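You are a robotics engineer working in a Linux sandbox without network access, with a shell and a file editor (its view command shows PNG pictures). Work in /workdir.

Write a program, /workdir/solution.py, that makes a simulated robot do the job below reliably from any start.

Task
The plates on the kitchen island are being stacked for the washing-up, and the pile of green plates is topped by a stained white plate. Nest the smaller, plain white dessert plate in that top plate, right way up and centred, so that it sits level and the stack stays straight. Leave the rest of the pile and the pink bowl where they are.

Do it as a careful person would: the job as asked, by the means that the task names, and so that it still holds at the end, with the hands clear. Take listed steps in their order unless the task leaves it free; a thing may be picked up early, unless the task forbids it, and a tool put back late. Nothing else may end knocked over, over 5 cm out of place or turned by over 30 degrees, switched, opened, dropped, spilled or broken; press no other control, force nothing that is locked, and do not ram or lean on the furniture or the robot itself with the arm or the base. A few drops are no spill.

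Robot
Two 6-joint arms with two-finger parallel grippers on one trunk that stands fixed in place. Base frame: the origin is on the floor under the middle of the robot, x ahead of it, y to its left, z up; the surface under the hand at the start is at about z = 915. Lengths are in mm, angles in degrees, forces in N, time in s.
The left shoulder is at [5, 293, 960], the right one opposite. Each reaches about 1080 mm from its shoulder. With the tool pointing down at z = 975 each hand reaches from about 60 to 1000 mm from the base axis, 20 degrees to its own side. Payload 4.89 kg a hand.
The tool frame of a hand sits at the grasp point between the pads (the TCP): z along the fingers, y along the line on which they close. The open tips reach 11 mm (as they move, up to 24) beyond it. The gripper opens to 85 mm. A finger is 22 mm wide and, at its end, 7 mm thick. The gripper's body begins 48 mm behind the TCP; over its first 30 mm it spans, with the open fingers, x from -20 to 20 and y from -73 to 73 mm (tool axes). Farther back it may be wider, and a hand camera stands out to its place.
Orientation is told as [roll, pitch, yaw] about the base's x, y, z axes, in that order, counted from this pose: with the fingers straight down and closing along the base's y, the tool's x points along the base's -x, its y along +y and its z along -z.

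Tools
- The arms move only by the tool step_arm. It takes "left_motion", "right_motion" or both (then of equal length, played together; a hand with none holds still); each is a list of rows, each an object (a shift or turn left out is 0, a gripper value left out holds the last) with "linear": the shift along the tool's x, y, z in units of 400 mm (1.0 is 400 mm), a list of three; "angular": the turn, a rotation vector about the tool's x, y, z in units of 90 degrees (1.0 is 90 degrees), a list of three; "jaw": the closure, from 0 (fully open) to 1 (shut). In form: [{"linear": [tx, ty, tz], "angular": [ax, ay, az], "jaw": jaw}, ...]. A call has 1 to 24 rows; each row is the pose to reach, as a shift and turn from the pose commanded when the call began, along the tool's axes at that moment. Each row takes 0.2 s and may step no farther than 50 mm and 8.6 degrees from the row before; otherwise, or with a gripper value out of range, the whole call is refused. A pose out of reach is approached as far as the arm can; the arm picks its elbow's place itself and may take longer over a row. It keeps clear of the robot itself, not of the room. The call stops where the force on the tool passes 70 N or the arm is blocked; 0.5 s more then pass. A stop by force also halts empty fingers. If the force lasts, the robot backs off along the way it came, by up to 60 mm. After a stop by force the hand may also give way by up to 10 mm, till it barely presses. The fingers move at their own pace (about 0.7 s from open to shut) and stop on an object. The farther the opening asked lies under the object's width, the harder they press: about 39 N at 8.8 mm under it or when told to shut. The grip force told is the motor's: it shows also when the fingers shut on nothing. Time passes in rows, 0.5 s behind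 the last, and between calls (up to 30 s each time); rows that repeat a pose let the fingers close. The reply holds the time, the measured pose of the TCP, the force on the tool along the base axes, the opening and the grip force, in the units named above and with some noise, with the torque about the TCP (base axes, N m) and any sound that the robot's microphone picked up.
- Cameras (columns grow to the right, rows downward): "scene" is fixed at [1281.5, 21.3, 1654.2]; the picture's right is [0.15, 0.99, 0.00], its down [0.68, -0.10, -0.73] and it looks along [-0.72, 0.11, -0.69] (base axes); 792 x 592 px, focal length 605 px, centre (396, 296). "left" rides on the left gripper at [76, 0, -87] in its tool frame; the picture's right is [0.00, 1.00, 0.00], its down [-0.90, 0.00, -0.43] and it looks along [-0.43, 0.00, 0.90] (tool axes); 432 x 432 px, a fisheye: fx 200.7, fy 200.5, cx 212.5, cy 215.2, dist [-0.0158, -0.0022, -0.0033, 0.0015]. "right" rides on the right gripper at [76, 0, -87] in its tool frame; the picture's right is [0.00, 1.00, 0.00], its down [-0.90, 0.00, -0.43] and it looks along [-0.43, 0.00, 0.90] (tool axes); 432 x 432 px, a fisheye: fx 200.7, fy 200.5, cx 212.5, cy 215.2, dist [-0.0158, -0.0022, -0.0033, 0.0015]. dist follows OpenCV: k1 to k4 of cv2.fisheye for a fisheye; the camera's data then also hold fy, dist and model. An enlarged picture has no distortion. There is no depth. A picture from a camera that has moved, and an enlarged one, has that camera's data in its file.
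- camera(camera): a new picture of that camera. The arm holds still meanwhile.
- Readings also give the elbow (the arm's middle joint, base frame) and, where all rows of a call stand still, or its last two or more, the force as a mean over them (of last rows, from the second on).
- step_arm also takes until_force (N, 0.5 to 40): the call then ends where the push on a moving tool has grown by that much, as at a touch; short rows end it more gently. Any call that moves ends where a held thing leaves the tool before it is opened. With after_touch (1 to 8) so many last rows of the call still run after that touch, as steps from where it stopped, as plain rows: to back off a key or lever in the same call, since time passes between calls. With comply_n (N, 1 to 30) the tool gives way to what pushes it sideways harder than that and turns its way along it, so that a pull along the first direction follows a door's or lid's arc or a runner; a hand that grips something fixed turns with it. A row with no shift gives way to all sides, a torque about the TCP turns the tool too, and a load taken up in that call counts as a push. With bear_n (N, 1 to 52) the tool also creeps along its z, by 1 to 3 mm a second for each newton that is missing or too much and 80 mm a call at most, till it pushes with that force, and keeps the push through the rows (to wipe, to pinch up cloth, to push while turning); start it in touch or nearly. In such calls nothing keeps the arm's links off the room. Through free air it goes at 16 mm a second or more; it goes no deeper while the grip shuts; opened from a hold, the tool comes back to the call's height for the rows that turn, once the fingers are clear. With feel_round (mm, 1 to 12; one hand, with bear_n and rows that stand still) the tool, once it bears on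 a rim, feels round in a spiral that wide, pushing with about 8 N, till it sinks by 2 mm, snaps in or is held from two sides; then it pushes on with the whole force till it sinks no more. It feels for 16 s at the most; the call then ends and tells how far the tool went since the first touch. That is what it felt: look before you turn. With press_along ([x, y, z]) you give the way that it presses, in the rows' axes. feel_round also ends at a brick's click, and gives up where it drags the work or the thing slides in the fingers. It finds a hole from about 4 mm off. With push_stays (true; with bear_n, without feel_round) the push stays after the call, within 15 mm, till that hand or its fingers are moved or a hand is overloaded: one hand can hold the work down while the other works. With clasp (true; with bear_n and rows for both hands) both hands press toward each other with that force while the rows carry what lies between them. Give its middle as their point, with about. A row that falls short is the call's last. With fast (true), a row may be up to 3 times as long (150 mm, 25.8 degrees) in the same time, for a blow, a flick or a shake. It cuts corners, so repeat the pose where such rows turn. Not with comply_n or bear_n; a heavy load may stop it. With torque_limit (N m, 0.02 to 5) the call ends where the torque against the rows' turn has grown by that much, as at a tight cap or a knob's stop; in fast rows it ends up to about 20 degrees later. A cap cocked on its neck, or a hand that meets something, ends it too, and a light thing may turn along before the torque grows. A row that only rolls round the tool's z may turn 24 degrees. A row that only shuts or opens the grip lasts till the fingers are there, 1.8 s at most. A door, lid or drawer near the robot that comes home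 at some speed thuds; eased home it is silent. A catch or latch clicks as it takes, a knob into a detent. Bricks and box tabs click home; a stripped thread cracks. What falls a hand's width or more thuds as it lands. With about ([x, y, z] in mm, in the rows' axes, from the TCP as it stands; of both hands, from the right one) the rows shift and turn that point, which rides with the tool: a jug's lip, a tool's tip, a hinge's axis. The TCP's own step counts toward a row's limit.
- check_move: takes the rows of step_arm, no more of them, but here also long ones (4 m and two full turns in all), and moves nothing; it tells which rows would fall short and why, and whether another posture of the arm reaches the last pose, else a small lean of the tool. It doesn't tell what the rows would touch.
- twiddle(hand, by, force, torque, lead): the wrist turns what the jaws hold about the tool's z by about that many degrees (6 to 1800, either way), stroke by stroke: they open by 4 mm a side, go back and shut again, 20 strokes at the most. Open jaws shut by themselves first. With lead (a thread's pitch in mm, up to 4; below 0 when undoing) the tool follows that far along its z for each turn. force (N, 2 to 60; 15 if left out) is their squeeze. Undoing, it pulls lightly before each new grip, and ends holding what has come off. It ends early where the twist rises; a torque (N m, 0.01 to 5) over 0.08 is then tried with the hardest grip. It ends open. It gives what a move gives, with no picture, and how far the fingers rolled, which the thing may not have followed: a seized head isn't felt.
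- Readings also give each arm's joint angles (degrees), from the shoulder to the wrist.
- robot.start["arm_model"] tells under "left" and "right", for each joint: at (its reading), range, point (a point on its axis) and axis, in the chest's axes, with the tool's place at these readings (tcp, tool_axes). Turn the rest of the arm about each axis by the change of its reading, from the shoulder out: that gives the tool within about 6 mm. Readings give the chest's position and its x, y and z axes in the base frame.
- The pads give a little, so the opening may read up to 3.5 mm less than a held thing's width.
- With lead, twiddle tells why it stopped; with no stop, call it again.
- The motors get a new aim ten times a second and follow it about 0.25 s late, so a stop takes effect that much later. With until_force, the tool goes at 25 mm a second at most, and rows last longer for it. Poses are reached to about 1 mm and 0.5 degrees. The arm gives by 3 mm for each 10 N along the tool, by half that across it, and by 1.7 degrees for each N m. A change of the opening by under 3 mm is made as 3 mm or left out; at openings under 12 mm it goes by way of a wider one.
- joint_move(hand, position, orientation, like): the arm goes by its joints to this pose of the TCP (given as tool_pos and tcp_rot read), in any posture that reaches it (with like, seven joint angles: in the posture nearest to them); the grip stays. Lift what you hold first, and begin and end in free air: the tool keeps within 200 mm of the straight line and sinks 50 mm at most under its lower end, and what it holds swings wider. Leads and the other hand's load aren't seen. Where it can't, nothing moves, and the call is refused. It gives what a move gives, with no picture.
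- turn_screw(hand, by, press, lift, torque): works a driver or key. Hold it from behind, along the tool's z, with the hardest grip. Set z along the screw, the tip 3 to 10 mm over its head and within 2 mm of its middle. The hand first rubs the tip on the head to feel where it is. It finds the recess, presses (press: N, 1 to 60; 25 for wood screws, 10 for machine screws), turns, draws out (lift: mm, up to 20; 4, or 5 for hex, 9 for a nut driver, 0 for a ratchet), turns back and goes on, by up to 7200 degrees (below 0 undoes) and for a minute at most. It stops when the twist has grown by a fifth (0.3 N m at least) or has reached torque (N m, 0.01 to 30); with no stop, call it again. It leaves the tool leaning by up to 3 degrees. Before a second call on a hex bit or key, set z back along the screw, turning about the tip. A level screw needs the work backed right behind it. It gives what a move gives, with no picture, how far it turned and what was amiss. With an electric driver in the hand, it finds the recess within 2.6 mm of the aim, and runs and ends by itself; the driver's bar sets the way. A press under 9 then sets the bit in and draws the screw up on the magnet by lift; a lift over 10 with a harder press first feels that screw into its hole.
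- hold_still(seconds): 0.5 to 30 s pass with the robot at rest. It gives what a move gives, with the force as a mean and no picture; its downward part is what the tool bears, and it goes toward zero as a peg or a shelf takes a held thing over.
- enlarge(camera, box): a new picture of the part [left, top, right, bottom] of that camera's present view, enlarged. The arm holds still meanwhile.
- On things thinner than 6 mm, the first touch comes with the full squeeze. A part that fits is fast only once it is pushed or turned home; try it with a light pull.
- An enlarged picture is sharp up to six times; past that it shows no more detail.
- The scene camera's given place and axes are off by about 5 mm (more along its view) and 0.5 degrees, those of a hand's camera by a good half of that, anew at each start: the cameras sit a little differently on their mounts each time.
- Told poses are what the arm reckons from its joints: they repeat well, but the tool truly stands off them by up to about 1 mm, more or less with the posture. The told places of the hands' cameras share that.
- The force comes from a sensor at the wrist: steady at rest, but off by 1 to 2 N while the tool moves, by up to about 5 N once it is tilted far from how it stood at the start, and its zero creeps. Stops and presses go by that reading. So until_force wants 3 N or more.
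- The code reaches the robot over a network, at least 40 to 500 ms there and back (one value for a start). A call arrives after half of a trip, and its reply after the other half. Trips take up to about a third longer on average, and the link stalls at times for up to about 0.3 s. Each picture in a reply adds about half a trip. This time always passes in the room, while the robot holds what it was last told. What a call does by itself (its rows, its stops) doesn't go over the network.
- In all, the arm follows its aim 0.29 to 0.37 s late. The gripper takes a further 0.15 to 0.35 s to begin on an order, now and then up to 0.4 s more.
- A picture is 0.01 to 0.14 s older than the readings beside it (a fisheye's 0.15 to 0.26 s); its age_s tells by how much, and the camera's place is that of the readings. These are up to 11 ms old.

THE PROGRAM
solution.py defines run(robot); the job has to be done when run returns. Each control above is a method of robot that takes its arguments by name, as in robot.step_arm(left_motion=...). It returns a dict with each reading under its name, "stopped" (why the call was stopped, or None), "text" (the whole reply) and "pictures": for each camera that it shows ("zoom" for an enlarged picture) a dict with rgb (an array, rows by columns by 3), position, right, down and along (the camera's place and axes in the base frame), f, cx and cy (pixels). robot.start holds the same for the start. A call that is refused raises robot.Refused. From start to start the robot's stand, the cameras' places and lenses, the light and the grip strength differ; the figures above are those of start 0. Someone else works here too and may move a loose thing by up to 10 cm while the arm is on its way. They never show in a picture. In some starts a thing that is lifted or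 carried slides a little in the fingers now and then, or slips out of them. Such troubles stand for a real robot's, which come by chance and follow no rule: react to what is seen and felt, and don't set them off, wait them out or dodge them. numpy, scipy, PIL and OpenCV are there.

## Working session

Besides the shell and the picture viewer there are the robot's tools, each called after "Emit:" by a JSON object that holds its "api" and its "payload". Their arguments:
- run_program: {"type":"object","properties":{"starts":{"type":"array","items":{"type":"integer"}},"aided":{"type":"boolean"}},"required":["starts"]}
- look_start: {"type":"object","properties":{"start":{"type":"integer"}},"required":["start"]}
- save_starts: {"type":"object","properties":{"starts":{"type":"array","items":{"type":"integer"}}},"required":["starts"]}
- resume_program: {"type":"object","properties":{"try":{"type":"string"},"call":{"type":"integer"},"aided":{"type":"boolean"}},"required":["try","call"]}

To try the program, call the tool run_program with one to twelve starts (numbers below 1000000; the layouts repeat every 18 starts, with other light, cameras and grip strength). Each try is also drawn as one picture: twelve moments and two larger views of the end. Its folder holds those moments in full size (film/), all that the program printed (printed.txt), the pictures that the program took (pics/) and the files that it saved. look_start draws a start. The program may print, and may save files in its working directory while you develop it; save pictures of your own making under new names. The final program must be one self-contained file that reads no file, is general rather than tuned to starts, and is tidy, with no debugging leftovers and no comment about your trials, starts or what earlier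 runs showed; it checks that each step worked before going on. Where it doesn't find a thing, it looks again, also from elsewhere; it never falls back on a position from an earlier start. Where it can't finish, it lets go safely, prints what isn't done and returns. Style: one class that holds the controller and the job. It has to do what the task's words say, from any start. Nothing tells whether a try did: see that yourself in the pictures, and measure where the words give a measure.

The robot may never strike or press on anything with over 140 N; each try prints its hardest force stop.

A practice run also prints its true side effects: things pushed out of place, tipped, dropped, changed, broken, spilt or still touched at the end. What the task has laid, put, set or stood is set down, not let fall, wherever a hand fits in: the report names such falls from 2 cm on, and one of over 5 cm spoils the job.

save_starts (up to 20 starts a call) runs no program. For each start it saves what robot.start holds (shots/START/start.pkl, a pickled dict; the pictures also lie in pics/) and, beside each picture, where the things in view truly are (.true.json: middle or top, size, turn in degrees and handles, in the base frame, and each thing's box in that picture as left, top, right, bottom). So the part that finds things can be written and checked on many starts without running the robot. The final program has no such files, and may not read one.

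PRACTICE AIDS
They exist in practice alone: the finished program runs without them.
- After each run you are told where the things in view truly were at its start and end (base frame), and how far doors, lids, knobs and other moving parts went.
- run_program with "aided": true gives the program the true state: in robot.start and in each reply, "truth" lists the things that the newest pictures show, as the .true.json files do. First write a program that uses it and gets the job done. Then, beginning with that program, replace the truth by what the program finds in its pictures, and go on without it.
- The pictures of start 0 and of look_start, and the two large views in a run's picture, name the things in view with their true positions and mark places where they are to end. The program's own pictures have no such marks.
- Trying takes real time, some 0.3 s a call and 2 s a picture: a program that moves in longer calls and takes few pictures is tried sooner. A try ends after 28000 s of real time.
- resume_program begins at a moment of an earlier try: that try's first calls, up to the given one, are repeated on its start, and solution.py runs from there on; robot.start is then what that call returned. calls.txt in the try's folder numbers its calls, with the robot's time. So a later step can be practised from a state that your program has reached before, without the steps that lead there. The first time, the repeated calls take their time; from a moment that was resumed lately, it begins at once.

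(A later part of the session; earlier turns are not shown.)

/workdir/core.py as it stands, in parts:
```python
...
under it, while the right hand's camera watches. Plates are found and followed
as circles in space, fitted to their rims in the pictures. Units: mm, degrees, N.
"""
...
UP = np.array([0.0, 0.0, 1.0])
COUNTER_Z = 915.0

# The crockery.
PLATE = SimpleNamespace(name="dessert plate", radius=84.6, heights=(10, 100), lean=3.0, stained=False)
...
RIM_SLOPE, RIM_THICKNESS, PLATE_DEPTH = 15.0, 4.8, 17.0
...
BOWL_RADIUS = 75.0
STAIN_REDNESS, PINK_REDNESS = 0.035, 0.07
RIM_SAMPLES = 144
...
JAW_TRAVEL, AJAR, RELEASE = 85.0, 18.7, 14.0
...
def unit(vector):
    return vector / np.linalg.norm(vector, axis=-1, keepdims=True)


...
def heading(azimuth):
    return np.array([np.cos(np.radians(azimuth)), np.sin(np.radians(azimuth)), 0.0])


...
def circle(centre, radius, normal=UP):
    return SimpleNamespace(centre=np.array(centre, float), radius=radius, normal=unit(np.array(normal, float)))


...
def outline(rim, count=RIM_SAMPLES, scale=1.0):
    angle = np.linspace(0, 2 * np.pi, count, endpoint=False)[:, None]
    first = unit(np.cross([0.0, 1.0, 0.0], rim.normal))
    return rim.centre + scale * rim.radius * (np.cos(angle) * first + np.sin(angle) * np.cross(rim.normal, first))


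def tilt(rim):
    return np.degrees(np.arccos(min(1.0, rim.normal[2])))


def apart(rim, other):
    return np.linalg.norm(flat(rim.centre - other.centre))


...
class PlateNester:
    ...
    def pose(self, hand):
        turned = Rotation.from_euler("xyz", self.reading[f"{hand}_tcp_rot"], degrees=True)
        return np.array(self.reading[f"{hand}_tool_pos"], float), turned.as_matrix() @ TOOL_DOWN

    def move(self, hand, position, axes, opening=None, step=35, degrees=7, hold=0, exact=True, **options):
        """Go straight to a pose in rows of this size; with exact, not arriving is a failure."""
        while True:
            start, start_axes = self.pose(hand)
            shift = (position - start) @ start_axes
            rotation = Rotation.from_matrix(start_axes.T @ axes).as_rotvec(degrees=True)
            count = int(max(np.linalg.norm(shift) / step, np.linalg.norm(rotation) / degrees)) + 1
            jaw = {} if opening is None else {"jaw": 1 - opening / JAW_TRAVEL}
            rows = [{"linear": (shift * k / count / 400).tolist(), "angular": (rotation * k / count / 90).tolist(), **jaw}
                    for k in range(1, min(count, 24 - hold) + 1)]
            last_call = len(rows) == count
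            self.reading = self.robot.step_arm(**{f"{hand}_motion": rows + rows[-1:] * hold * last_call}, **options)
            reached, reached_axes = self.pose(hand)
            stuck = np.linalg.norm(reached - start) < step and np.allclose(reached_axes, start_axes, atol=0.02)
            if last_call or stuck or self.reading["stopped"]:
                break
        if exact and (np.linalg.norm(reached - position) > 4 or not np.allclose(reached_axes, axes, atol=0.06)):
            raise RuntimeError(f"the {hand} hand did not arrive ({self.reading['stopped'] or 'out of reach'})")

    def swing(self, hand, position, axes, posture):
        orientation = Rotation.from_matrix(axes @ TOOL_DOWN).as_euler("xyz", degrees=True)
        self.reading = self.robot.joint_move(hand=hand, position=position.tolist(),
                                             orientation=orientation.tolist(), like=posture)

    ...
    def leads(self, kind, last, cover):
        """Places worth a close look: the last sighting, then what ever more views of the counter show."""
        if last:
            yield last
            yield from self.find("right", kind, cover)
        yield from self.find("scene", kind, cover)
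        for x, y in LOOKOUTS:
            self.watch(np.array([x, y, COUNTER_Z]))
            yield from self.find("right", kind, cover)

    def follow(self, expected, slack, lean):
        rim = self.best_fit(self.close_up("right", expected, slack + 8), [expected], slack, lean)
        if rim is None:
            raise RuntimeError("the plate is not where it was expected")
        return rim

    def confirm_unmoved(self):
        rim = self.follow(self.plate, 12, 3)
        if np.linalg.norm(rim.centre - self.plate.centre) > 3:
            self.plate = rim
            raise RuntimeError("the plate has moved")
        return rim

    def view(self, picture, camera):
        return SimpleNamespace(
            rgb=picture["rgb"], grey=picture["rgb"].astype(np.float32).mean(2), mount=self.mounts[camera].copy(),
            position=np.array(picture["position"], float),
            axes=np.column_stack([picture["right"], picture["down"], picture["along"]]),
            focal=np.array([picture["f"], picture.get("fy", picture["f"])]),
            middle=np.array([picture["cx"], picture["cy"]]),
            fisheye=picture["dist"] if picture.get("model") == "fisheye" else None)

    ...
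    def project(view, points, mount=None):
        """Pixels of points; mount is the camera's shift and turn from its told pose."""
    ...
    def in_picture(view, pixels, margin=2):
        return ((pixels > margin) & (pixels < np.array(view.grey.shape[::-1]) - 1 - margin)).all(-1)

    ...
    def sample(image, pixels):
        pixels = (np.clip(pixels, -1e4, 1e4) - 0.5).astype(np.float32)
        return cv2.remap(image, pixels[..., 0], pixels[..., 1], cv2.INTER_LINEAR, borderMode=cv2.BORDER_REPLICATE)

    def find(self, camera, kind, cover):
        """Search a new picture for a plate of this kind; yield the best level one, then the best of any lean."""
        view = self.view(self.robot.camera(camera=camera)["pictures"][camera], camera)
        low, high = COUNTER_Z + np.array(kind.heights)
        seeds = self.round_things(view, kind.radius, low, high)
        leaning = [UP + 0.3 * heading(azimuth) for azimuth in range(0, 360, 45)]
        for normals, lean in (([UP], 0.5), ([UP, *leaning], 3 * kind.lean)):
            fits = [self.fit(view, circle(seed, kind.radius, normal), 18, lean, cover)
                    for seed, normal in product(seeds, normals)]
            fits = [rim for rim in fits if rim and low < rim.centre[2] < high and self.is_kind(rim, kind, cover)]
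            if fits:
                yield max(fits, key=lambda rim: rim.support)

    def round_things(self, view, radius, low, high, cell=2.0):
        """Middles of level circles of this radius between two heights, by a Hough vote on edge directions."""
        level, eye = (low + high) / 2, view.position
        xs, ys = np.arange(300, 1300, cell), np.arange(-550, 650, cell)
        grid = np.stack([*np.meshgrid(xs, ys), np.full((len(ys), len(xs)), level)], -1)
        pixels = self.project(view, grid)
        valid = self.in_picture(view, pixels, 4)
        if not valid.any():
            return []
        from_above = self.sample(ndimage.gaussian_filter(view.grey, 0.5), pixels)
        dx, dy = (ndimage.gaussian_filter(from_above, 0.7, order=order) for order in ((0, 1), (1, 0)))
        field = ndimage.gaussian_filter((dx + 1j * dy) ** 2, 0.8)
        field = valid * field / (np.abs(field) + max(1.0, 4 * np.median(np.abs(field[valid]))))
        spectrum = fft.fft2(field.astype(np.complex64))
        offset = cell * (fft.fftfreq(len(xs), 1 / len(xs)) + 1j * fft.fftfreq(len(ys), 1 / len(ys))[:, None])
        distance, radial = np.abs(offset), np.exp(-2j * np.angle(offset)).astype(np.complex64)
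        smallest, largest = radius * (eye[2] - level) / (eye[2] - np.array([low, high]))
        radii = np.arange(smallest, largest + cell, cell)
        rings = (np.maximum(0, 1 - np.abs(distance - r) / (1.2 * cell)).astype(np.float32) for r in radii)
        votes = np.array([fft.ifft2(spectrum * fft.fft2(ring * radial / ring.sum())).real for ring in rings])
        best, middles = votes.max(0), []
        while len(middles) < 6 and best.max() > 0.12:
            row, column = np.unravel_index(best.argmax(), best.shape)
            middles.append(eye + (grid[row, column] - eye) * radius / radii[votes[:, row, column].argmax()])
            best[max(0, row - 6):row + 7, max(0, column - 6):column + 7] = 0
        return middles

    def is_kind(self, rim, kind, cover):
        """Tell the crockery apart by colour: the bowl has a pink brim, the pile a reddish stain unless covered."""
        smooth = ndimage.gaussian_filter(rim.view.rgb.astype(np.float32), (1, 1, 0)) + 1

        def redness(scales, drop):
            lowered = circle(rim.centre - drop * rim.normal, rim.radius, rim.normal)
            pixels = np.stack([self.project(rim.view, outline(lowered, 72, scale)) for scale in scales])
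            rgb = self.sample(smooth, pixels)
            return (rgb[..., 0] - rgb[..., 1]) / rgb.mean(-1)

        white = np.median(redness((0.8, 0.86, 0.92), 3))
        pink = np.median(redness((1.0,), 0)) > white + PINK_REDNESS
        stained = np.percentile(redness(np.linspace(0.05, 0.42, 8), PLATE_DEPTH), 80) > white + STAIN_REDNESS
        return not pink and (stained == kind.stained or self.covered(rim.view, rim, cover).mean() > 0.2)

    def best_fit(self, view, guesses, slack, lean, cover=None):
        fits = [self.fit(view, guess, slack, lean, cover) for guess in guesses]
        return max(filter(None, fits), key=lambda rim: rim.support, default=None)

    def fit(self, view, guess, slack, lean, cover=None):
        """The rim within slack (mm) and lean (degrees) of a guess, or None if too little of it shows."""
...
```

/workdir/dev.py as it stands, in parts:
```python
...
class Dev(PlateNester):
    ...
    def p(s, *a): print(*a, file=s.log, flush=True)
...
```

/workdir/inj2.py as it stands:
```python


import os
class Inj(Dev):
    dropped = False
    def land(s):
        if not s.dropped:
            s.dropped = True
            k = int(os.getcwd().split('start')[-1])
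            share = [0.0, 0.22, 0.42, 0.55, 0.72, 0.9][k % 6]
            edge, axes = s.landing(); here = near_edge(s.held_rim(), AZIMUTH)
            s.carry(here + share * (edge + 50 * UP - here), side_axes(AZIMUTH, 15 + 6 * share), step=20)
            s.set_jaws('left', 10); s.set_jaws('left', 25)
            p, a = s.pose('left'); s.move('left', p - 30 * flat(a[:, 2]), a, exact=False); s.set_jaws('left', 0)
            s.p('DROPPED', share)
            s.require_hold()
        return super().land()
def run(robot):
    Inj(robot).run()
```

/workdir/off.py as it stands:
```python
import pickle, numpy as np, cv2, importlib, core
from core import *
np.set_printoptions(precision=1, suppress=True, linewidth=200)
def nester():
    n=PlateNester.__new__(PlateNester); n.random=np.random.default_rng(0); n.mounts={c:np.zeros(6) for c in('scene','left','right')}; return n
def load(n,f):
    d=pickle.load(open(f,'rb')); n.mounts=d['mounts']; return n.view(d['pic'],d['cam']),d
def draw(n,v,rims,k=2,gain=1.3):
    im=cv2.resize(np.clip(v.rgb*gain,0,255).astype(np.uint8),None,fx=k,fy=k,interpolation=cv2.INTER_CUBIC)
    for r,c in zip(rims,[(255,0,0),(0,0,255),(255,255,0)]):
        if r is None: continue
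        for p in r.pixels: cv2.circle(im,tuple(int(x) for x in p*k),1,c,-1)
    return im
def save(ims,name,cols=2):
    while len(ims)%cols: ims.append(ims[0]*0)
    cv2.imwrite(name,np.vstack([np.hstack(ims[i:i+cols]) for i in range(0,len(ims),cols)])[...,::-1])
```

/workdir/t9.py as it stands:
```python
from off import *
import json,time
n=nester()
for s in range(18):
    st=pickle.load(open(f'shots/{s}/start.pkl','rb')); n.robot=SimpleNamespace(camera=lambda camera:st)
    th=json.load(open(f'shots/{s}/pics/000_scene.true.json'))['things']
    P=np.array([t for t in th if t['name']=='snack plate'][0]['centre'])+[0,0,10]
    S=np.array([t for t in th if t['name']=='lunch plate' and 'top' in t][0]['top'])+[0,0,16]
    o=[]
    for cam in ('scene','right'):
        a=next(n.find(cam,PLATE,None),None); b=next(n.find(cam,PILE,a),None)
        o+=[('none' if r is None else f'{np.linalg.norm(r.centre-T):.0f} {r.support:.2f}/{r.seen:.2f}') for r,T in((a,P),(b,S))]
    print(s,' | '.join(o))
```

```bash
cd /workdir && cat > t15.py <<'E'
from off import *
import glob,re
n=nester()
leaning = [UP]+[UP + 0.3 * heading(azimuth) for azimuth in range(0, 360, 45)]
def metrics(rim):
    smooth = ndimage.gaussian_filter(rim.view.rgb.astype(np.float32), (1, 1, 0)) + 1
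    def redness(scales, drop):
        lowered = circle(rim.centre - drop * rim.normal, rim.radius, rim.normal)
        pixels = np.stack([n.project(rim.view, outline(lowered, 72, scale)) for scale in scales])
        rgb = n.sample(smooth, pixels)
        return (rgb[..., 0] - rgb[..., 1]) / rgb.mean(-1)
    white = np.median(redness((0.8, 0.86, 0.92), 3))
    w=redness(np.linspace(0.05, 0.42, 8), PLATE_DEPTH)
    return np.percentile(w,80)-white, np.percentile(w,90)-np.percentile(w,10), np.median(redness((1.0,),0))-white
out={'plate':[], 'pile':[], 'bowl':[]}
for run in sorted(glob.glob('runs/01[2-5]_*')):
    seen=0
    for line in open(run+'/log.txt'):
        m=re.match(r'FIT p(\d+) r([\d.]+) \[([^\]]*)\].* tilt([\d.]+) sup([\d.]+)/([\d.]+) err\[([^\]]*)\]',line)
        if not m or int(m[1])>50: continue
        v,d=load(n,f'{run}/p{m[1]}.pkl')
        if d['cam']!='right' or float(m[6])<0.9: continue
        c=np.array(m[3].split(),float); e=np.linalg.norm(np.array(m[7].split(),float)); R=float(m[2])
        r=n.best_fit(v,[circle(c,R,x) for x in (leaning if float(m[4])>3 else [UP])],8,6)
        if r is None: continue
        k='pile' if R>90 else ('plate' if e<30 else 'bowl')
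        out[k].append((*metrics(r),run[5:],m[1]))
for k,o in out.items():
    a=np.array([x[:3] for x in o]); print(k,len(o)); print((1000*np.percentile(a,[0,2,10,50,90,98,100],axis=0)).T)
print(sorted(out['plate'])[-6:]); print(sorted(out['pile'])[:6])
E
python3 t15.py 2>&1 | sed 's/np.float32//g'
```

```text
plate 150
[[  1.    3.3   4.5   8.1  20.3  26.   44. ]
 [  6.7   7.8   9.   14.4  26.3  40.1  50.5]
 [-32.  -28.6 -20.1  -9.5  -2.8   0.7   3.1]]
pile 48
[[ 73.9  74.   75.4  81.1  92.9  95.3  96.3]
 [ 59.6  60.4  61.6  65.   72.9  80.   81.2]
 [-11.6 -11.   -9.7  -6.9  -3.7  -3.   -2.7]]
bowl 32
[[ 16.8  17.   17.7  20.3  25.7  27.2  27.5]
 [ 23.7  23.7  24.8  28.1  32.4  33.4  34.9]
 [132.2 134.1 148.5 153.5 158.3 162.6 165.8]]
[((0.025299728), (0.028522491), (-0.027159505), '015_start4', '13'), ((0.025626764), (0.033698954), (-0.025202699), '015_start4', '21'), ((0.025980294), (0.028755896), (-0.0098131), '014_start0', '28'), ((0.02738446), (0.03266626), (-0.020766988), '015_start4', '29'), ((0.031261742), (0.046548516), (-0.0319528), '015_start3', '26'), ((0.04401785), (0.050485402), (-0.026509702), '015_start3', '27')]
[((0.0739164), (0.06161303), (-0.007760752), '014_start1', '19'), ((0.074019775), (0.06057522), (-0.0071693026), '015_start1', '15'), ((0.074571535), (0.0596141), (-0.008171741), '015_start1', '31'), ((0.0746762), (0.06412397), (-0.0076352954), '014_start1', '28'), ((0.07527085), (0.062113315), (-0.005688347), '015_start1', '04'), ((0.07543944), (0.063414104), (-0.008035356), '014_start1', '25')]
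```

```bash
cd /workdir && cp core.py core_v1.py && python3 - <<'E'
s=open('core.py').read()
a=s.index('    def find(self, camera, kind, cover):'); b=s.index('    def is_kind(self')
s=s[:a]+'''    def find(self, camera, kind, cover):
        """Search a new picture for plates of this kind, level ones first; yield the likeliest few."""
        view = self.view(self.robot.camera(camera=camera)["pictures"][camera], camera)
        low, high = COUNTER_Z + np.array(kind.heights)
        leaning = [unit(UP + 0.27 * heading(azimuth)) for azimuth in range(0, 360, 45)]
        found = []
        for normals in ([UP], leaning) if kind is PLATE else ([UP],):
            seeds = [seed for normal in normals for seed in self.round_things(view, kind.radius, normal, low, high)]
            fits = filter(None, (self.fit(view, seed, 18, 2 * kind.lean, cover) for seed in seeds))
            for rim in sorted(fits, key=lambda rim: -rim.support):
                new = all(apart(rim, other) > 25 for other in found)
                if new and low < rim.centre[2] < high and self.is_kind(rim, kind, cover):
                    found.append(rim)
                    yield rim

    def round_things(self, view, radius, normal, low, high, cell=2.0):
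        """Circles of this radius and lean between two heights, by a Hough vote in the picture laid on their plane."""
        eye = view.position
        xs, ys = np.arange(-500, 500, cell), np.arange(-600, 600, cell)
        first = unit(np.cross([0.0, 1.0, 0.0], normal))
        grid = [*COUNTER_MIDDLE, (low + high) / 2] + xs[:, None] * first + ys[:, None, None] * np.cross(normal, first)
        pixels = self.project(view, grid)
        valid = self.in_picture(view, pixels, 4)
        if not valid.any():
            return []
        square_on = self.sample(ndimage.gaussian_filter(view.grey, 0.5), pixels)
        dx, dy = (ndimage.gaussian_filter(square_on, 0.7, order=order) for order in ((0, 1), (1, 0)))
        field = ndimage.gaussian_filter((dx + 1j * dy) ** 2, 0.8)
        field = valid * field / (np.abs(field) + max(1.0, 4 * np.median(np.abs(field[valid]))))
        spectrum = fft.fft2(field.astype(np.complex64))
        offset = cell * (fft.fftfreq(len(xs), 1 / len(xs)) + 1j * fft.fftfreq(len(ys), 1 / len(ys))[:, None])
        distance, radial = np.abs(offset), np.exp(-2j * np.angle(offset)).astype(np.complex64)
        best, scales = np.zeros((2, *valid.shape))
        for size in np.arange(0.6 * radius, 1.5 * radius, cell):
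            height = eye[2] + (grid[..., 2] - eye[2]) * radius / size
            allowed = (low < height) & (height < high)
            if allowed.any():
                ring = np.maximum(0, 1 - np.abs(distance - size) / (1.2 * cell)).astype(np.float32)
                votes = allowed * fft.ifft2(spectrum * fft.fft2(ring * radial / ring.sum())).real
                scales[votes > best] = radius / size
                best = np.maximum(best, votes)
        circles = []
        while len(circles) < 5 and best.max() > 0.12:
            row, column = np.unravel_index(best.argmax(), best.shape)
            circles.append(circle(eye + (grid[row, column] - eye) * scales[row, column], radius, normal))
            best[max(0, row - 10):row + 11, max(0, column - 10):column + 11] = 0
        return circles

'''+s[b:]
s=s.replace('COUNTER_Z = 915.0\n','COUNTER_Z = 915.0\nCOUNTER_MIDDLE = (800.0, 50.0)      # of the part within reach\n')
s=s.replace('STAIN_REDNESS, PINK_REDNESS = 0.035, 0.07','STAIN_REDNESS, PINK_REDNESS = 0.055, 0.07')
s=s.replace('''        rim = self.follow(self.plate, 12, 3)
        if np.linalg.norm(rim.centre - self.plate.centre) > 3:
''','''        rim = self.follow(self.plate, 12, 3)
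        shift, ray = rim.centre - self.plate.centre, unit(rim.centre - rim.view.position)
        if np.linalg.norm(np.cross(shift, ray)) > 2.5 or abs(shift @ ray) > 8:  # a picture tells distance poorly
''')
open('core.py','w').write(s)
E
cat > t16.py <<'E'
from off import *
import time,glob,re
n=nester()
for run in sorted(glob.glob('runs/01[45]_*')):
  for f in sorted(glob.glob(run+'/p[0-4]?.pkl')):
    v,d=load(n,f)
    if not (v.fisheye is not None or d['cam']=='scene') or f.endswith('p01.pkl') or f.endswith('p03.pkl'): continue
    n.robot=SimpleNamespace(camera=lambda camera:{'pictures':{camera:d['pic']}})
    T=d['truth'][('snack plate',False)]; P=np.array(T['centre'])+[0,0,10]
    t=time.time(); rs=list(n.find(d['cam'],PLATE,None))
    print(f[5:],d['cam'],P,T['tilt'],round(time.time()-t,1),[f'{np.linalg.norm(r.centre-P):.0f}/{r.support:.2f}' for r in rs])
E
python3 t16.py; python3 t9.py
```

```text
014_start0/p19.pkl scene [947. 184. 992.] 12 3.1 ['3/0.95', '36/0.61']
015_start1/p17.pkl right [783.  65. 942.] 9 3.9 ['205/0.90', '3/0.64', '872/0.68', '144/0.58']
015_start1/p20.pkl scene [783.  65. 942.] 9 3.1 ['10/0.78']
015_start2/p17.pkl right [832.  19. 943.] 9 4.3 ['202/0.86', '2/0.63', '806/0.56']
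015_start2/p20.pkl scene [832.  19. 943.] 9 3.1 ['14/0.72', '37/0.59']
015_start3/p17.pkl right [826.  91. 945.] 12 3.9 ['210/0.83', '2/0.69']
015_start4/p33.pkl right [843.  54. 947.] 15 3.8 ['230/0.90', '2/0.90']
015_start4/p36.pkl scene [843.  54. 947.] 15 3.4 ['12/0.98', '205/0.56']
015_start4/p37.pkl right [843.  54. 947.] 15 4.0 ['228/0.88', '2/0.89']
015_start4/p40.pkl right [843.  54. 947.] 15 4.0 ['246/0.78', '4/0.69']
015_start4/p43.pkl right [843.  54. 947.] 15 4.1 ['238/0.82', '2/0.81', '177/0.58']
015_start4/p46.pkl right [843.  54. 947.] 15 3.9 ['227/0.88', '8/0.77']
015_start5/p17.pkl right [691. -41. 967.] 8 4.1 ['358/0.87', '5/0.76', '927/0.70', '21/0.61', '53/0.60', '326/0.57']
015_start5/p20.pkl scene [691. -41. 967.] 8 3.5 ['16/0.76', '50/0.62', '274/0.60']
0 5 0.86/0.86 | 3 0.95/1.00 | none | 18 0.72/1.00
1 11 1.00/1.00 | 12 0.94/1.00 | none | 6 0.74/1.00
2 14 0.98/1.00 | 12 0.97/1.00 | none | 13 0.62/1.00
3 5 1.00/1.00 | 8 0.95/1.00 | none | 20 0.72/1.00
4 13 0.98/1.00 | 12 0.88/1.00 | 106 0.59/1.00 | none
5 11 0.99/1.00 | 8 0.95/1.00 | none | 14 0.72/1.00
6 6 0.95/1.00 | 6 0.97/1.00 | none | 12 0.69/1.00
7 8 0.98/1.00 | 7 1.00/1.00 | none | 20 0.73/1.00
8 5 0.99/1.00 | 4 0.94/1.00 | none | 20 0.58/1.00
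9 11 0.98/1.00 | 9 0.97/1.00 | none | 6 0.70/1.00
10 16 1.00/1.00 | 16 0.95/1.00 | none | 16 0.65/1.00
11 16 0.85/0.88 | 11 0.81/1.00 | none | 27 0.65/1.00
12 10 0.99/1.00 | 10 0.98/1.00 | none | 3 0.72/1.00
13 3 1.00/1.00 | 6 0.99/1.00 | 254 0.56/1.00 | 7 0.67/1.00
14 8 1.00/1.00 | 10 0.93/1.00 | 363 0.62/1.00 | none
15 13 0.68/0.71 | 15 0.97/1.00 | none | 17 0.62/1.00
16 7 0.97/1.00 | 12 0.95/1.00 | 366 0.69/1.00 | none
17 14 0.97/1.00 | 7 0.99/1.00 | none | 27 0.67/1.00
```

```bash
cd /workdir && python3 - <<'E'
s=open('core.py').read()
s=s.replace('''            yield last
            yield from self.find("right", kind, cover)
''','''            yield last
''')
s=s.replace('yield the likeliest few."""','yield them, the likeliest first."""').replace('level ones first; yield them, the likeliest first."""','level and then leaning; yield the likeliest first."""')
open('core.py','w').write(s)
E
cat core.py dev.py inj2.py > solution.py; grep -n "def find" -A2 core.py
```

```text
528:    def find(self, camera, kind, cover):
529-        """Search a new picture for plates of this kind, level and then leaning; yield the likeliest first."""
530-        view = self.view(self.robot.camera(camera=camera)["pictures"][camera], camera)
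```

Emit:
{"api": "run_program", "payload": {"starts": [4,10,15,16], "aided": true}}

```text
start 4: the program ran to its end; ended at 136 s after 78 calls; force stops 0; side effects: none; picture: runs/016_start4/film.png
truly, at the start (base frame, mm): snack plate middle [969.0, 163.0, 976.0], turned -135.0 degrees; lunch plate top [757.0, -78.0, 940.0], turned -135.0 degrees
truly, at the end (base frame, mm): snack plate middle [756.0, -77.0, 950.0], turned -137.0 degrees; lunch plate top [757.0, -78.0, 940.0], turned -135.0 degrees; lunch plate middle [757.0, -78.0, 945.0], turned -135.0 degrees; side plate middle [757.0, -78.0, 940.0], turned -135.0 degrees; side plate middle [757.0, -78.0, 935.0], turned -135.0 degrees; side plate middle [757.0, -78.0, 930.0], turned -135.0 degrees; side plate middle [757.0, -78.0, 925.0], turned -135.0 degrees; pen middle [912.0, -177.0, 919.0], turned -60.0 degrees; cereal bowl middle [969.0, 163.0, 946.0], turned -135.0 degrees
Setback: the plate is not in the fingers.
Done: the plate is nested 1.0 mm off centre, tilted 0.2 degrees.

start 10: the program ran to its end; ended at 128 s after 87 calls; force stops 0; side effects: none; picture: runs/016_start10/film.png
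truly, at the start (base frame, mm): snack plate middle [933.0, 127.0, 976.0], turned -135.0 degrees; lunch plate top [721.0, -113.0, 940.0], turned -135.0 degrees; lunch plate middle [721.0, -113.0, 945.0], turned -135.0 degrees; side plate middle [721.0, -113.0, 940.0], turned -135.0 degrees; side plate middle [721.0, -113.0, 935.0], turned -135.0 degrees; side plate middle [721.0, -113.0, 930.0], turned -135.0 degrees; side plate middle [721.0, -113.0, 925.0], turned -135.0 degrees; pen middle [877.0, -212.0, 919.0], turned -60.0 degrees
truly, at the end (base frame, mm): snack plate middle [720.0, -112.0, 950.0], turned -137.0 degrees; lunch plate top [721.0, -113.0, 940.0], turned -135.0 degrees; lunch plate middle [721.0, -113.0, 945.0], turned -135.0 degrees; side plate middle [721.0, -113.0, 940.0], turned -135.0 degrees; side plate middle [721.0, -113.0, 935.0], turned -135.0 degrees; side plate middle [721.0, -113.0, 930.0], turned -135.0 degrees; side plate middle [721.0, -113.0, 925.0], turned -135.0 degrees; pen middle [877.0, -212.0, 919.0], turned -60.0 degrees; cereal bowl middle [933.0, 127.0, 946.0], turned -135.0 degrees
Setback: the plate is not in the fingers.
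Done: the plate is nested 1.5 mm off centre, tilted 0.5 degrees.

start 15: the program ran to its end; ended at 361 s after 227 calls; force stops 0; side effects: none; picture: runs/016_start15/film.png
truly, at the start (base frame, mm): snack plate middle [933.0, 127.0, 976.0], turned -135.0 degrees; lunch plate top [721.0, -113.0, 940.0], turned -135.0 degrees; lunch plate middle [721.0, -113.0, 945.0], turned -135.0 degrees; side plate middle [721.0, -113.0, 940.0], turned -135.0 degrees; side plate middle [721.0, -113.0, 935.0], turned -135.0 degrees; side plate middle [721.0, -113.0, 930.0], turned -135.0 degrees; side plate middle [721.0, -113.0, 925.0], turned -135.0 degrees
truly, at the end (base frame, mm): snack plate middle [719.0, -112.0, 951.0], turned -145.0 degrees; lunch plate top [720.0, -113.0, 941.0], turned -130.0 degrees; lunch plate middle [720.0, -113.0, 946.0], turned -130.0 degrees; side plate middle [721.0, -114.0, 941.0], turned -137.0 degrees; side plate middle [721.0, -114.0, 935.0], turned -135.0 degrees; side plate middle [721.0, -114.0, 930.0], turned -135.0 degrees; side plate middle [721.0, -114.0, 925.0], turned -135.0 degrees; pen middle [877.0, -212.0, 919.0], turned -60.0 degrees; cereal bowl middle [933.0, 127.0, 946.0], turned -135.0 degrees
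Setback: the plate is not in the fingers.
Setback: the left hand did not arrive (out of reach).
Setback: the left hand did not arrive (out of reach).
Setback: the left hand did not arrive (out of reach).
Setback: the left hand did not arrive (out of reach).
Setback: the left hand did not arrive (out of reach).
Done: the plate is nested 1.8 mm off centre, tilted 0.2 degrees.

start 16: the program ran to its end; ended at 118 s after 78 calls; force stops 0; side effects: none; picture: runs/016_start16/film.png
truly, at the start (base frame, mm): snack plate middle [933.0, 198.0, 976.0], turned -135.0 degrees; lunch plate top [721.0, -42.0, 940.0], turned -135.0 degrees; lunch plate middle [721.0, -42.0, 945.0], turned -135.0 degrees; side plate middle [721.0, -42.0, 940.0], turned -135.0 degrees; side plate middle [721.0, -42.0, 935.0], turned -135.0 degrees; side plate middle [721.0, -42.0, 930.0], turned -135.0 degrees; side plate middle [721.0, -42.0, 925.0], turned -135.0 degrees; pen middle [877.0, -141.0, 919.0], turned -60.0 degrees; near bar stool middle [473.0, -375.0, 541.0], turned 135.0 degrees
truly, at the end (base frame, mm): snack plate middle [719.0, -41.0, 950.0], turned -137.0 degrees; lunch plate top [721.0, -43.0, 940.0], turned -135.0 degrees; lunch plate middle [721.0, -43.0, 945.0], turned -135.0 degrees; side plate middle [721.0, -42.0, 940.0], turned -135.0 degrees; side plate middle [721.0, -42.0, 935.0], turned -135.0 degrees; side plate middle [721.0, -42.0, 930.0], turned -135.0 degrees; side plate middle [721.0, -42.0, 925.0], turned -135.0 degrees; pen middle [877.0, -141.0, 919.0], turned -60.0 degrees; cereal bowl middle [933.0, 198.0, 946.0], turned -135.0 degrees
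Setback: the plate is not in the fingers.
Done: the plate is nested 2.2 mm off centre, tilted 0.5 degrees.
```

```bash
cd /workdir && grep -n "DROPPED" runs/016_start15/log.txt; awk '/DROPPED/{f=1} f' runs/016_start15/log.txt | cut -c1-170 | head -62
```

```text
45:DROPPED 0.55
DROPPED 0.55
SETBACK the plate is not in the fingers [([823.0, 23.0, 935.0], 12), ([721.0, -114.0, 946.0], 0), ([933.0, 127.0, 946.0], 0)]
 step t57.4 l [702.0, 103.1, 1030.0] [-71.9, -0.3, 45.2] F[1.0, -1.1, -2.5] w0.0 
 step t58.5 l [668.8, 135.4, 1064.4] [-71.9, -0.3, 45.2] F[1.2, -1.0, -3.7] w0.0 
 step t60.7 r [749.8, -35.2, 1167.8] [0.4, -30.5, 28.8] F[-0.5, -0.7, -0.5] w85.2 
FIT p16 r84.6 none
FIND p17 scene dessert plate [823.1  16.6 930. ] tilt9.9 sup0.71/1.00 err[ -0.6  -7.9 -14.9] ttilt12
FIT p18 r84.6 [822.1  21.6 943.5] d[-1.   5.  13.6] tilt12.3 sup0.97/1.00 err[-1.8 -3.3 -1.2] ttilt12
 step t63.7 r [658.2, -144.7, 1151.1] [-0.3, -21.4, 24.7] F[-0.2, 0.0, -0.2] w85.2 
FIT p19 r97.6 [ 719.  -116.6  955.8] d[-0.3 -0.5  0.4] tilt0.1 sup0.85/0.88 err[-2.  -2.6 -0.2] ttiltNone
 step t66.1 r [739.1, -25.2, 1157.8] [0.3, -24.4, 29.9] F[-0.3, -0.4, 0.1] w85.2 
 step t70.0 l [673.1, 146.7, 1094.4] [0.0, 66.1, 140.3] F[0.8, -0.9, -3.5] w18.8 
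FIT p20 r84.6 [821.4  21.7 943.5] d[-0.7  0.1 -0. ] tilt12.4 sup0.84/1.00 err[-2.5 -3.2 -1.2] ttilt12
 step t73.8 l [689.9, 68.0, 1095.4] [-61.6, -0.1, 84.8] F[2.0, -0.4, -1.9] w18.8 
FIT p21 r84.6 [822.3  21.9 941.8] d[ 0.2  0.2 -1.7] tilt12.5 sup0.98/1.00 err[-1.6 -3.1 -2.9] ttilt12
 step t77.0 l [790.1, 157.6, 1085.1] [-68.1, -0.4, 28.0] F[-0.3, -0.8, -2.8] w18.8 
FIT p22 r84.6 [821.4  22.4 943.2] d[-0.7  0.7 -0.3] tilt12.3 sup0.90/1.00 err[-2.6 -2.6 -1.5] ttilt12
 step t78.9 l [761.8, 131.3, 1057.5] [-75.1, 0.5, 44.7] F[0.2, -0.7, -2.9] w18.8 
FIT p23 r84.6 [821.4  22.2 942.9] d[-0.7  0.5 -0.6] tilt12.5 sup0.89/1.00 err[-2.6 -2.8 -1.9] ttilt12
FIT p24 r84.6 [822.5  21.5 943.9] d[ 0.4 -0.1  0.4] tilt12.3 sup0.94/1.00 err[-1.4 -3.4 -0.9] ttilt12
RECON [-0.  -1.6 -1.9  0.1 -0.1 -0.1] [822.1  22.3 943. ] tilt12.3 err[-1.8 -2.6 -1.8] ttilt12
GRIP -30.0 22.0 pitch28.3 cost-14.2
 step t81.0 l [724.1, 83.8, 1064.6] [-61.0, 11.7, 60.2] F[0.2, -1.7, -2.5] w18.8 
 step t82.9 l [724.8, 83.5, 963.8] [-60.9, 12.4, 60.1] F[0.1, -1.4, -2.3] w18.8 
FIT p25 r84.6 [821.8  22.  943.5] d[-0.3 -0.3  0.5] tilt12.3 sup0.97/1.00 err[-2.1 -3.  -1.3] ttilt12
 step t85.5 l [750.4, 65.1, 947.8] [-60.9, 12.4, 60.1] F[0.2, -1.1, -1.9] w18.8 
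FIT p26 r84.6 [821.9  21.9 943.4] d[-0.2 -0.4  0.4] tilt12.2 sup0.93/1.00 err[-2.  -3.  -1.3] ttilt12
 step t87.4 l [751.4, 65.6, 951.4] [-62.4, 12.4, 60.1] F[2.0, 0.1, 3.2] w6.4 
 step t90.8 l [713.2, 77.6, 957.1] [-61.4, 12.7, 60.1] F[4.3, 0.4, 2.0] w5.6 
 step t95.5 l [713.2, 82.7, 1024.6] [-73.2, -0.4, 59.2] F[0.2, -0.8, -6.1] w4.4 
SETBACK the left hand did not arrive (out of reach) [([787.0, 40.0, 1014.0], 2), ([721.0, -114.0, 946.0], 1), ([933.0, 127.0, 946.0], 0)]
 step t96.9 l [712.0, 81.7, 1028.7] [-75.0, 0.0, 60.3] F[0.8, -0.7, -5.3] w4.4 
 step t98.2 l [714.0, 85.0, 1028.2] [-75.0, -0.3, 59.8] F[0.6, -1.2, -4.9] w4.4 
 step t103.2 l [712.3, 78.7, 958.6] [-63.1, 13.6, 59.8] F[1.5, 1.2, 3.1] w5.6 
 step t104.9 l [711.3, 77.5, 957.8] [-61.0, 12.5, 60.3] F[0.1, -1.5, -3.0] w14.0 
 step t108.7 l [685.0, 100.1, 965.3] [-63.2, 13.6, 59.3] F[0.2, -1.6, -3.0] w14.0 
 step t110.2 l [648.7, 126.3, 1064.8] [-63.1, 13.6, 59.9] F[0.4, -0.6, -3.2] w14.0 
 step t111.6 r [722.1, -2.7, 1151.6] [-0.2, -21.7, 32.3] F[-0.5, -0.1, -0.4] w85.2 
FIT p27 r84.6 [779.8  34.8 945.5] d[-3.1 -0.2 -5.8] tilt14.4 sup0.92/1.00 err[-2.2 -2.5 -0.2] ttilt14
 step t114.0 r [657.8, -144.5, 1151.8] [0.2, -21.0, 24.8] F[-0.4, 0.0, 0.1] w85.2 
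FIT p28 r97.6 [ 718.8 -117.5  954. ] d[-0.2 -0.9 -1.8] tilt0.1 sup0.74/0.88 err[-1.2 -2.5 -3. ] ttiltNone
 step t116.3 r [721.0, -2.4, 1149.3] [-0.2, -20.7, 32.3] F[-0.9, -0.6, -0.4] w85.2 
 step t119.7 l [629.6, 160.3, 1094.9] [0.4, 66.0, 140.6] F[-0.3, -0.5, -3.3] w18.8 
FIT p29 r84.6 [780.3  35.2 943.9] d[ 0.5  0.4 -1.6] tilt14.0 sup0.85/1.00 err[-1.8 -2.  -1.8] ttilt14
 step t123.4 l [648.5, 81.5, 1094.8] [-62.1, -0.2, 85.0] F[0.4, -1.1, -1.5] w18.8 
FIT p30 r84.6 [780.5  34.9 943.5] d[ 0.7  0.1 -1.9] tilt14.1 sup0.95/1.00 err[-1.5 -2.3 -2.2] ttilt14
 step t126.5 l [747.8, 170.5, 1084.8] [-67.9, 0.0, 28.0] F[-0.1, -1.2, -3.0] w18.8 
FIT p31 r84.6 [780.4  35.4 944.9] d[ 0.6  0.6 -0.6] tilt14.0 sup0.92/1.00 err[-1.6 -1.8 -0.8] ttilt14
 step t128.5 l [719.8, 144.1, 1057.2] [-75.0, 0.4, 45.0] F[0.7, -1.2, -3.4] w18.8 
FIT p32 r84.6 [780.2  35.1 944. ] d[ 0.4  0.3 -1.5] tilt14.0 sup0.94/1.00 err[-1.8 -2.1 -1.7] ttilt14
FIT p33 r84.6 [780.4  35.  944.6] d[ 0.6  0.2 -0.9] tilt14.1 sup0.95/1.00 err[-1.6 -2.2 -1.1] ttilt14
RECON [ 0.1 -1.9 -1.5  0.1 -0.1 -0.2] [780.5  34.5 943.7] tilt14.2 err[-1.5 -2.8 -2. ] ttilt14
GRIP -30.0 22.0 pitch27.8 cost-14.2
 step t130.5 l [682.1, 97.2, 1063.9] [-61.3, 13.9, 60.2] F[0.4, -0.1, -3.0] w18.8 
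 step t132.3 l [683.3, 96.6, 965.2] [-61.4, 13.9, 60.1] F[0.0, -1.4, -2.1] w18.8 
FIT p34 r84.6 [780.5  34.  943.9] d[-0.  -0.4  0.2] tilt14.0 sup0.99/1.00 err[-1.5 -3.2 -1.8] ttilt14
 step t134.9 l [708.5, 76.3, 947.1] [-61.2, 14.4, 59.6] F[1.2, -0.8, -1.4] w18.8 
FIT p35 r84.6 [780.3  33.8 944.1] d[-0.2 -0.7  0.4] tilt14.0 sup0.94/1.00 err[-1.7 -3.4 -1.6] ttilt14
 step t136.9 l [709.9, 77.3, 950.8] [-62.8, 14.6, 59.8] F[1.8, 0.8, 3.6] w7.2 
 step t142.1 l [707.8, 74.3, 1023.2] [-73.5, -0.1, 59.4] F[0.9, -1.3, -5.5] w4.4 
SETBACK the left hand did not arrive (out of reach) [([782.0, 34.0, 1014.0], 1), ([717.0, -120.0, 948.0], 3), ([933.0, 127.0, 946.0], 0)]
 step t143.4 l [706.7, 73.2, 1027.7] [-74.9, -0.1, 59.9] F[1.5, -0.6, -5.3] w4.4 
```

```bash
cd /workdir && python3 - <<'E'
s=open('core.py').read()
a=s.index('        while True:\n            start, start_axes'); b=s.index('    def swing(self')
s=s[:a]+'''        for _ in range(4):
            start, start_axes = self.pose(hand)
            shift = (position - start) @ start_axes
            rotation = Rotation.from_matrix(start_axes.T @ axes).as_rotvec(degrees=True)
            count = int(max(np.linalg.norm(shift) / step, np.linalg.norm(rotation) / degrees)) + 1
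            jaw = {} if opening is None else {"jaw": 1 - opening / JAW_TRAVEL}
            rows = [{"linear": (shift * share / 400).tolist(), "angular": (rotation * share / 90).tolist(), **jaw}
                    for share in np.arange(1, min(count, 24 - hold) + 1) / count]
            whole_way = len(rows) == count
            self.reading = self.robot.step_arm(**{f"{hand}_motion": rows + rows[-1:] * hold * whole_way}, **options)
            reached, reached_axes = self.pose(hand)
            arrived = np.linalg.norm(reached - position) < 4 and np.allclose(reached_axes, axes, atol=0.06)
            blocked = self.reading["stopped"] or np.linalg.norm(self.reading[f"{hand}_contact_force"]) > 15
            if blocked or (whole_way and (arrived or not exact)):
                break
        if exact and not arrived:
            raise RuntimeError(f"the {hand} hand did not arrive ({'blocked' if blocked else 'out of reach'})")

'''+s[b:]
open('core.py','w').write(s)
E
cat core.py dev.py inj2.py > solution.py; grep -h "^ step" runs/01[2-6]*/log.txt | grep -o "w[0-9.]* .\+" | cut -d' ' -f2- | cut -c1-60 | sort | uniq -c | sort -rn | head
```

```text
      4 stopped in row 9 (right hand): the force on the tool changed
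      3 stopped in row 18 (left hand): the force on the tool changed
      2 stopped in row 8 (right hand): the force on the tool changed
      2 stopped in row 10 (right hand): the force on the tool change
      1 stopped in row 7 (right hand): the force on the tool changed
      1 stopped in row 11 (right hand): the force on the tool change
```

Emit:
{"api": "run_program", "payload": {"starts": [15,7,8,9,11,12], "aided": true}}

```text
start 15: the program ran to its end; ended at 117 s after 79 calls; force stops 0; side effects: none; picture: runs/017_start15/film.png
truly, at the start (base frame, mm): snack plate middle [933.0, 127.0, 976.0], turned -135.0 degrees; lunch plate top [721.0, -113.0, 940.0], turned -135.0 degrees; lunch plate middle [721.0, -113.0, 945.0], turned -135.0 degrees; side plate middle [721.0, -113.0, 940.0], turned -135.0 degrees; side plate middle [721.0, -113.0, 935.0], turned -135.0 degrees; side plate middle [721.0, -113.0, 930.0], turned -135.0 degrees; side plate middle [721.0, -113.0, 925.0], turned -135.0 degrees
truly, at the end (base frame, mm): snack plate middle [719.0, -114.0, 950.0], turned -131.0 degrees; lunch plate top [721.0, -113.0, 940.0], turned -134.0 degrees; lunch plate middle [721.0, -113.0, 945.0], turned -134.0 degrees; side plate middle [721.0, -113.0, 940.0], turned -135.0 degrees; side plate middle [721.0, -113.0, 935.0], turned -135.0 degrees; side plate middle [721.0, -113.0, 930.0], turned -135.0 degrees; side plate middle [721.0, -113.0, 925.0], turned -135.0 degrees; pen middle [877.0, -212.0, 919.0], turned -60.0 degrees; cereal bowl middle [933.0, 127.0, 946.0], turned -135.0 degrees
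Setback: the plate is not in the fingers.
Done: the plate is nested 2.3 mm off centre, tilted 0.5 degrees.

start 7: the program ran to its end; ended at 190 s after 137 calls; force stops 0; side effects: none; picture: runs/017_start7/film.png
truly, at the start (base frame, mm): snack plate middle [933.0, 198.0, 976.0], turned -135.0 degrees; lunch plate top [721.0, -42.0, 940.0], turned -135.0 degrees; lunch plate middle [721.0, -42.0, 945.0], turned -135.0 degrees; side plate middle [721.0, -42.0, 940.0], turned -135.0 degrees; side plate middle [721.0, -42.0, 935.0], turned -135.0 degrees; side plate middle [721.0, -42.0, 930.0], turned -135.0 degrees; side plate middle [721.0, -42.0, 925.0], turned -135.0 degrees
truly, at the end (base frame, mm): snack plate middle [798.0, 132.0, 925.0], turned -140.0 degrees; lunch plate top [721.0, -42.0, 940.0], turned -135.0 degrees; cereal bowl middle [935.0, 198.0, 946.0], turned -135.0 degrees; lunch plate middle [721.0, -42.0, 945.0], turned -135.0 degrees; side plate middle [721.0, -42.0, 940.0], turned -135.0 degrees; side plate middle [721.0, -42.0, 935.0], turned -135.0 degrees; side plate middle [721.0, -42.0, 930.0], turned -135.0 degrees; side plate middle [721.0, -42.0, 925.0], turned -135.0 degrees; pen middle [877.0, -141.0, 919.0], turned -60.0 degrees
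Setback: the plate is not in the fingers.
Setback: there is no room for a finger under the plate's rim.
Setback: there is no room for a finger under the plate's rim.
Setback: there is no room for a finger under the plate's rim.
Setback: there is no room for a finger under the plate's rim.
Setback: there is no room for a finger under the plate's rim.
Setback: there is no room for a finger under the plate's rim.
Setback: there is no room for a finger under the plate's rim.
Not done: the dessert plate is not known to sit centred and level in the top plate.

start 8: the program ran to its end; ended at 138 s after 82 calls; force stops 0; side effects: none; picture: runs/017_start8/film.png
truly, at the start (base frame, mm): snack plate middle [969.0, 163.0, 976.0], turned -135.0 degrees; lunch plate top [757.0, -78.0, 940.0], turned -135.0 degrees
truly, at the end (base frame, mm): snack plate middle [755.0, -76.0, 950.0], turned -142.0 degrees; lunch plate top [756.0, -78.0, 940.0], turned -135.0 degrees; lunch plate middle [756.0, -78.0, 945.0], turned -135.0 degrees; side plate middle [757.0, -78.0, 940.0], turned -135.0 degrees; side plate middle [757.0, -78.0, 935.0], turned -135.0 degrees; side plate middle [757.0, -78.0, 930.0], turned -135.0 degrees; side plate middle [757.0, -78.0, 925.0], turned -135.0 degrees; pen middle [912.0, -177.0, 919.0], turned -60.0 degrees; cereal bowl middle [975.0, 170.0, 946.0], turned -150.0 degrees
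Setback: the plate is not in the fingers.
Done: the plate is nested 2.0 mm off centre, tilted 0.2 degrees.

start 9: the program ran to its end; ended at 123 s after 89 calls; force stops 0; side effects: none; picture: runs/017_start9/film.png
truly, at the start (base frame, mm): snack plate middle [898.0, 163.0, 976.0], turned -135.0 degrees; lunch plate top [686.0, -78.0, 940.0], turned -135.0 degrees; lunch plate middle [686.0, -78.0, 945.0], turned -135.0 degrees; side plate middle [686.0, -78.0, 940.0], turned -135.0 degrees; side plate middle [686.0, -78.0, 935.0], turned -135.0 degrees; side plate middle [686.0, -78.0, 930.0], turned -135.0 degrees; side plate middle [686.0, -78.0, 925.0], turned -135.0 degrees
truly, at the end (base frame, mm): snack plate middle [685.0, -76.0, 951.0], turned -129.0 degrees; lunch plate top [685.0, -77.0, 941.0], turned -129.0 degrees; lunch plate middle [685.0, -77.0, 946.0], turned -129.0 degrees; side plate middle [686.0, -78.0, 940.0], turned -135.0 degrees; side plate middle [686.0, -78.0, 935.0], turned -135.0 degrees; side plate middle [686.0, -78.0, 930.0], turned -135.0 degrees; side plate middle [686.0, -78.0, 925.0], turned -135.0 degrees; pen middle [841.0, -177.0, 919.0], turned -60.0 degrees; cereal bowl middle [898.0, 163.0, 946.0], turned -135.0 degrees
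Setback: the plate is not in the fingers.
Done: the plate is nested 0.5 mm off centre, tilted 0.8 degrees.

start 11: the program ran to its end; ended at 78 s after 58 calls; force stops 0; side effects: none; picture: runs/017_start11/film.png
truly, at the start (base frame, mm): snack plate middle [933.0, 198.0, 976.0], turned -135.0 degrees; lunch plate top [721.0, -42.0, 940.0], turned -135.0 degrees
truly, at the end (base frame, mm): snack plate middle [721.0, -40.0, 950.0], turned -135.0 degrees; lunch plate top [721.0, -43.0, 940.0], turned -135.0 degrees; lunch plate middle [721.0, -43.0, 945.0], turned -135.0 degrees; side plate middle [721.0, -42.0, 940.0], turned -135.0 degrees; side plate middle [721.0, -42.0, 935.0], turned -135.0 degrees; side plate middle [721.0, -42.0, 930.0], turned -135.0 degrees; side plate middle [721.0, -42.0, 925.0], turned -135.0 degrees; pen middle [877.0, -141.0, 919.0], turned -60.0 degrees; cereal bowl middle [933.0, 198.0, 946.0], turned -135.0 degrees
Setback: the plate is not in the fingers.
Done: the plate is nested 2.7 mm off centre, tilted 0.2 degrees.

start 12: the program ran to its end; ended at 117 s after 78 calls; force stops 0; side effects: none; picture: runs/017_start12/film.png
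truly, at the start (base frame, mm): snack plate middle [898.0, 163.0, 976.0], turned -135.0 degrees; lunch plate top [686.0, -78.0, 940.0], turned -135.0 degrees; lunch plate middle [686.0, -78.0, 945.0], turned -135.0 degrees; side plate middle [686.0, -78.0, 940.0], turned -135.0 degrees; side plate middle [686.0, -78.0, 935.0], turned -135.0 degrees; side plate middle [686.0, -78.0, 930.0], turned -135.0 degrees; side plate middle [686.0, -78.0, 925.0], turned -135.0 degrees
truly, at the end (base frame, mm): snack plate middle [686.0, -77.0, 950.0], turned -136.0 degrees; lunch plate top [686.0, -78.0, 940.0], turned -135.0 degrees; lunch plate middle [686.0, -78.0, 945.0], turned -135.0 degrees; side plate middle [686.0, -78.0, 940.0], turned -135.0 degrees; side plate middle [686.0, -78.0, 935.0], turned -135.0 degrees; side plate middle [686.0, -78.0, 930.0], turned -135.0 degrees; side plate middle [686.0, -78.0, 925.0], turned -135.0 degrees; pen middle [841.0, -177.0, 919.0], turned -60.0 degrees; cereal bowl middle [898.0, 162.0, 946.0], turned -135.0 degrees
Setback: the plate is not in the fingers.
Done: the plate is nested 1.1 mm off centre, tilted 0.6 degrees.
```

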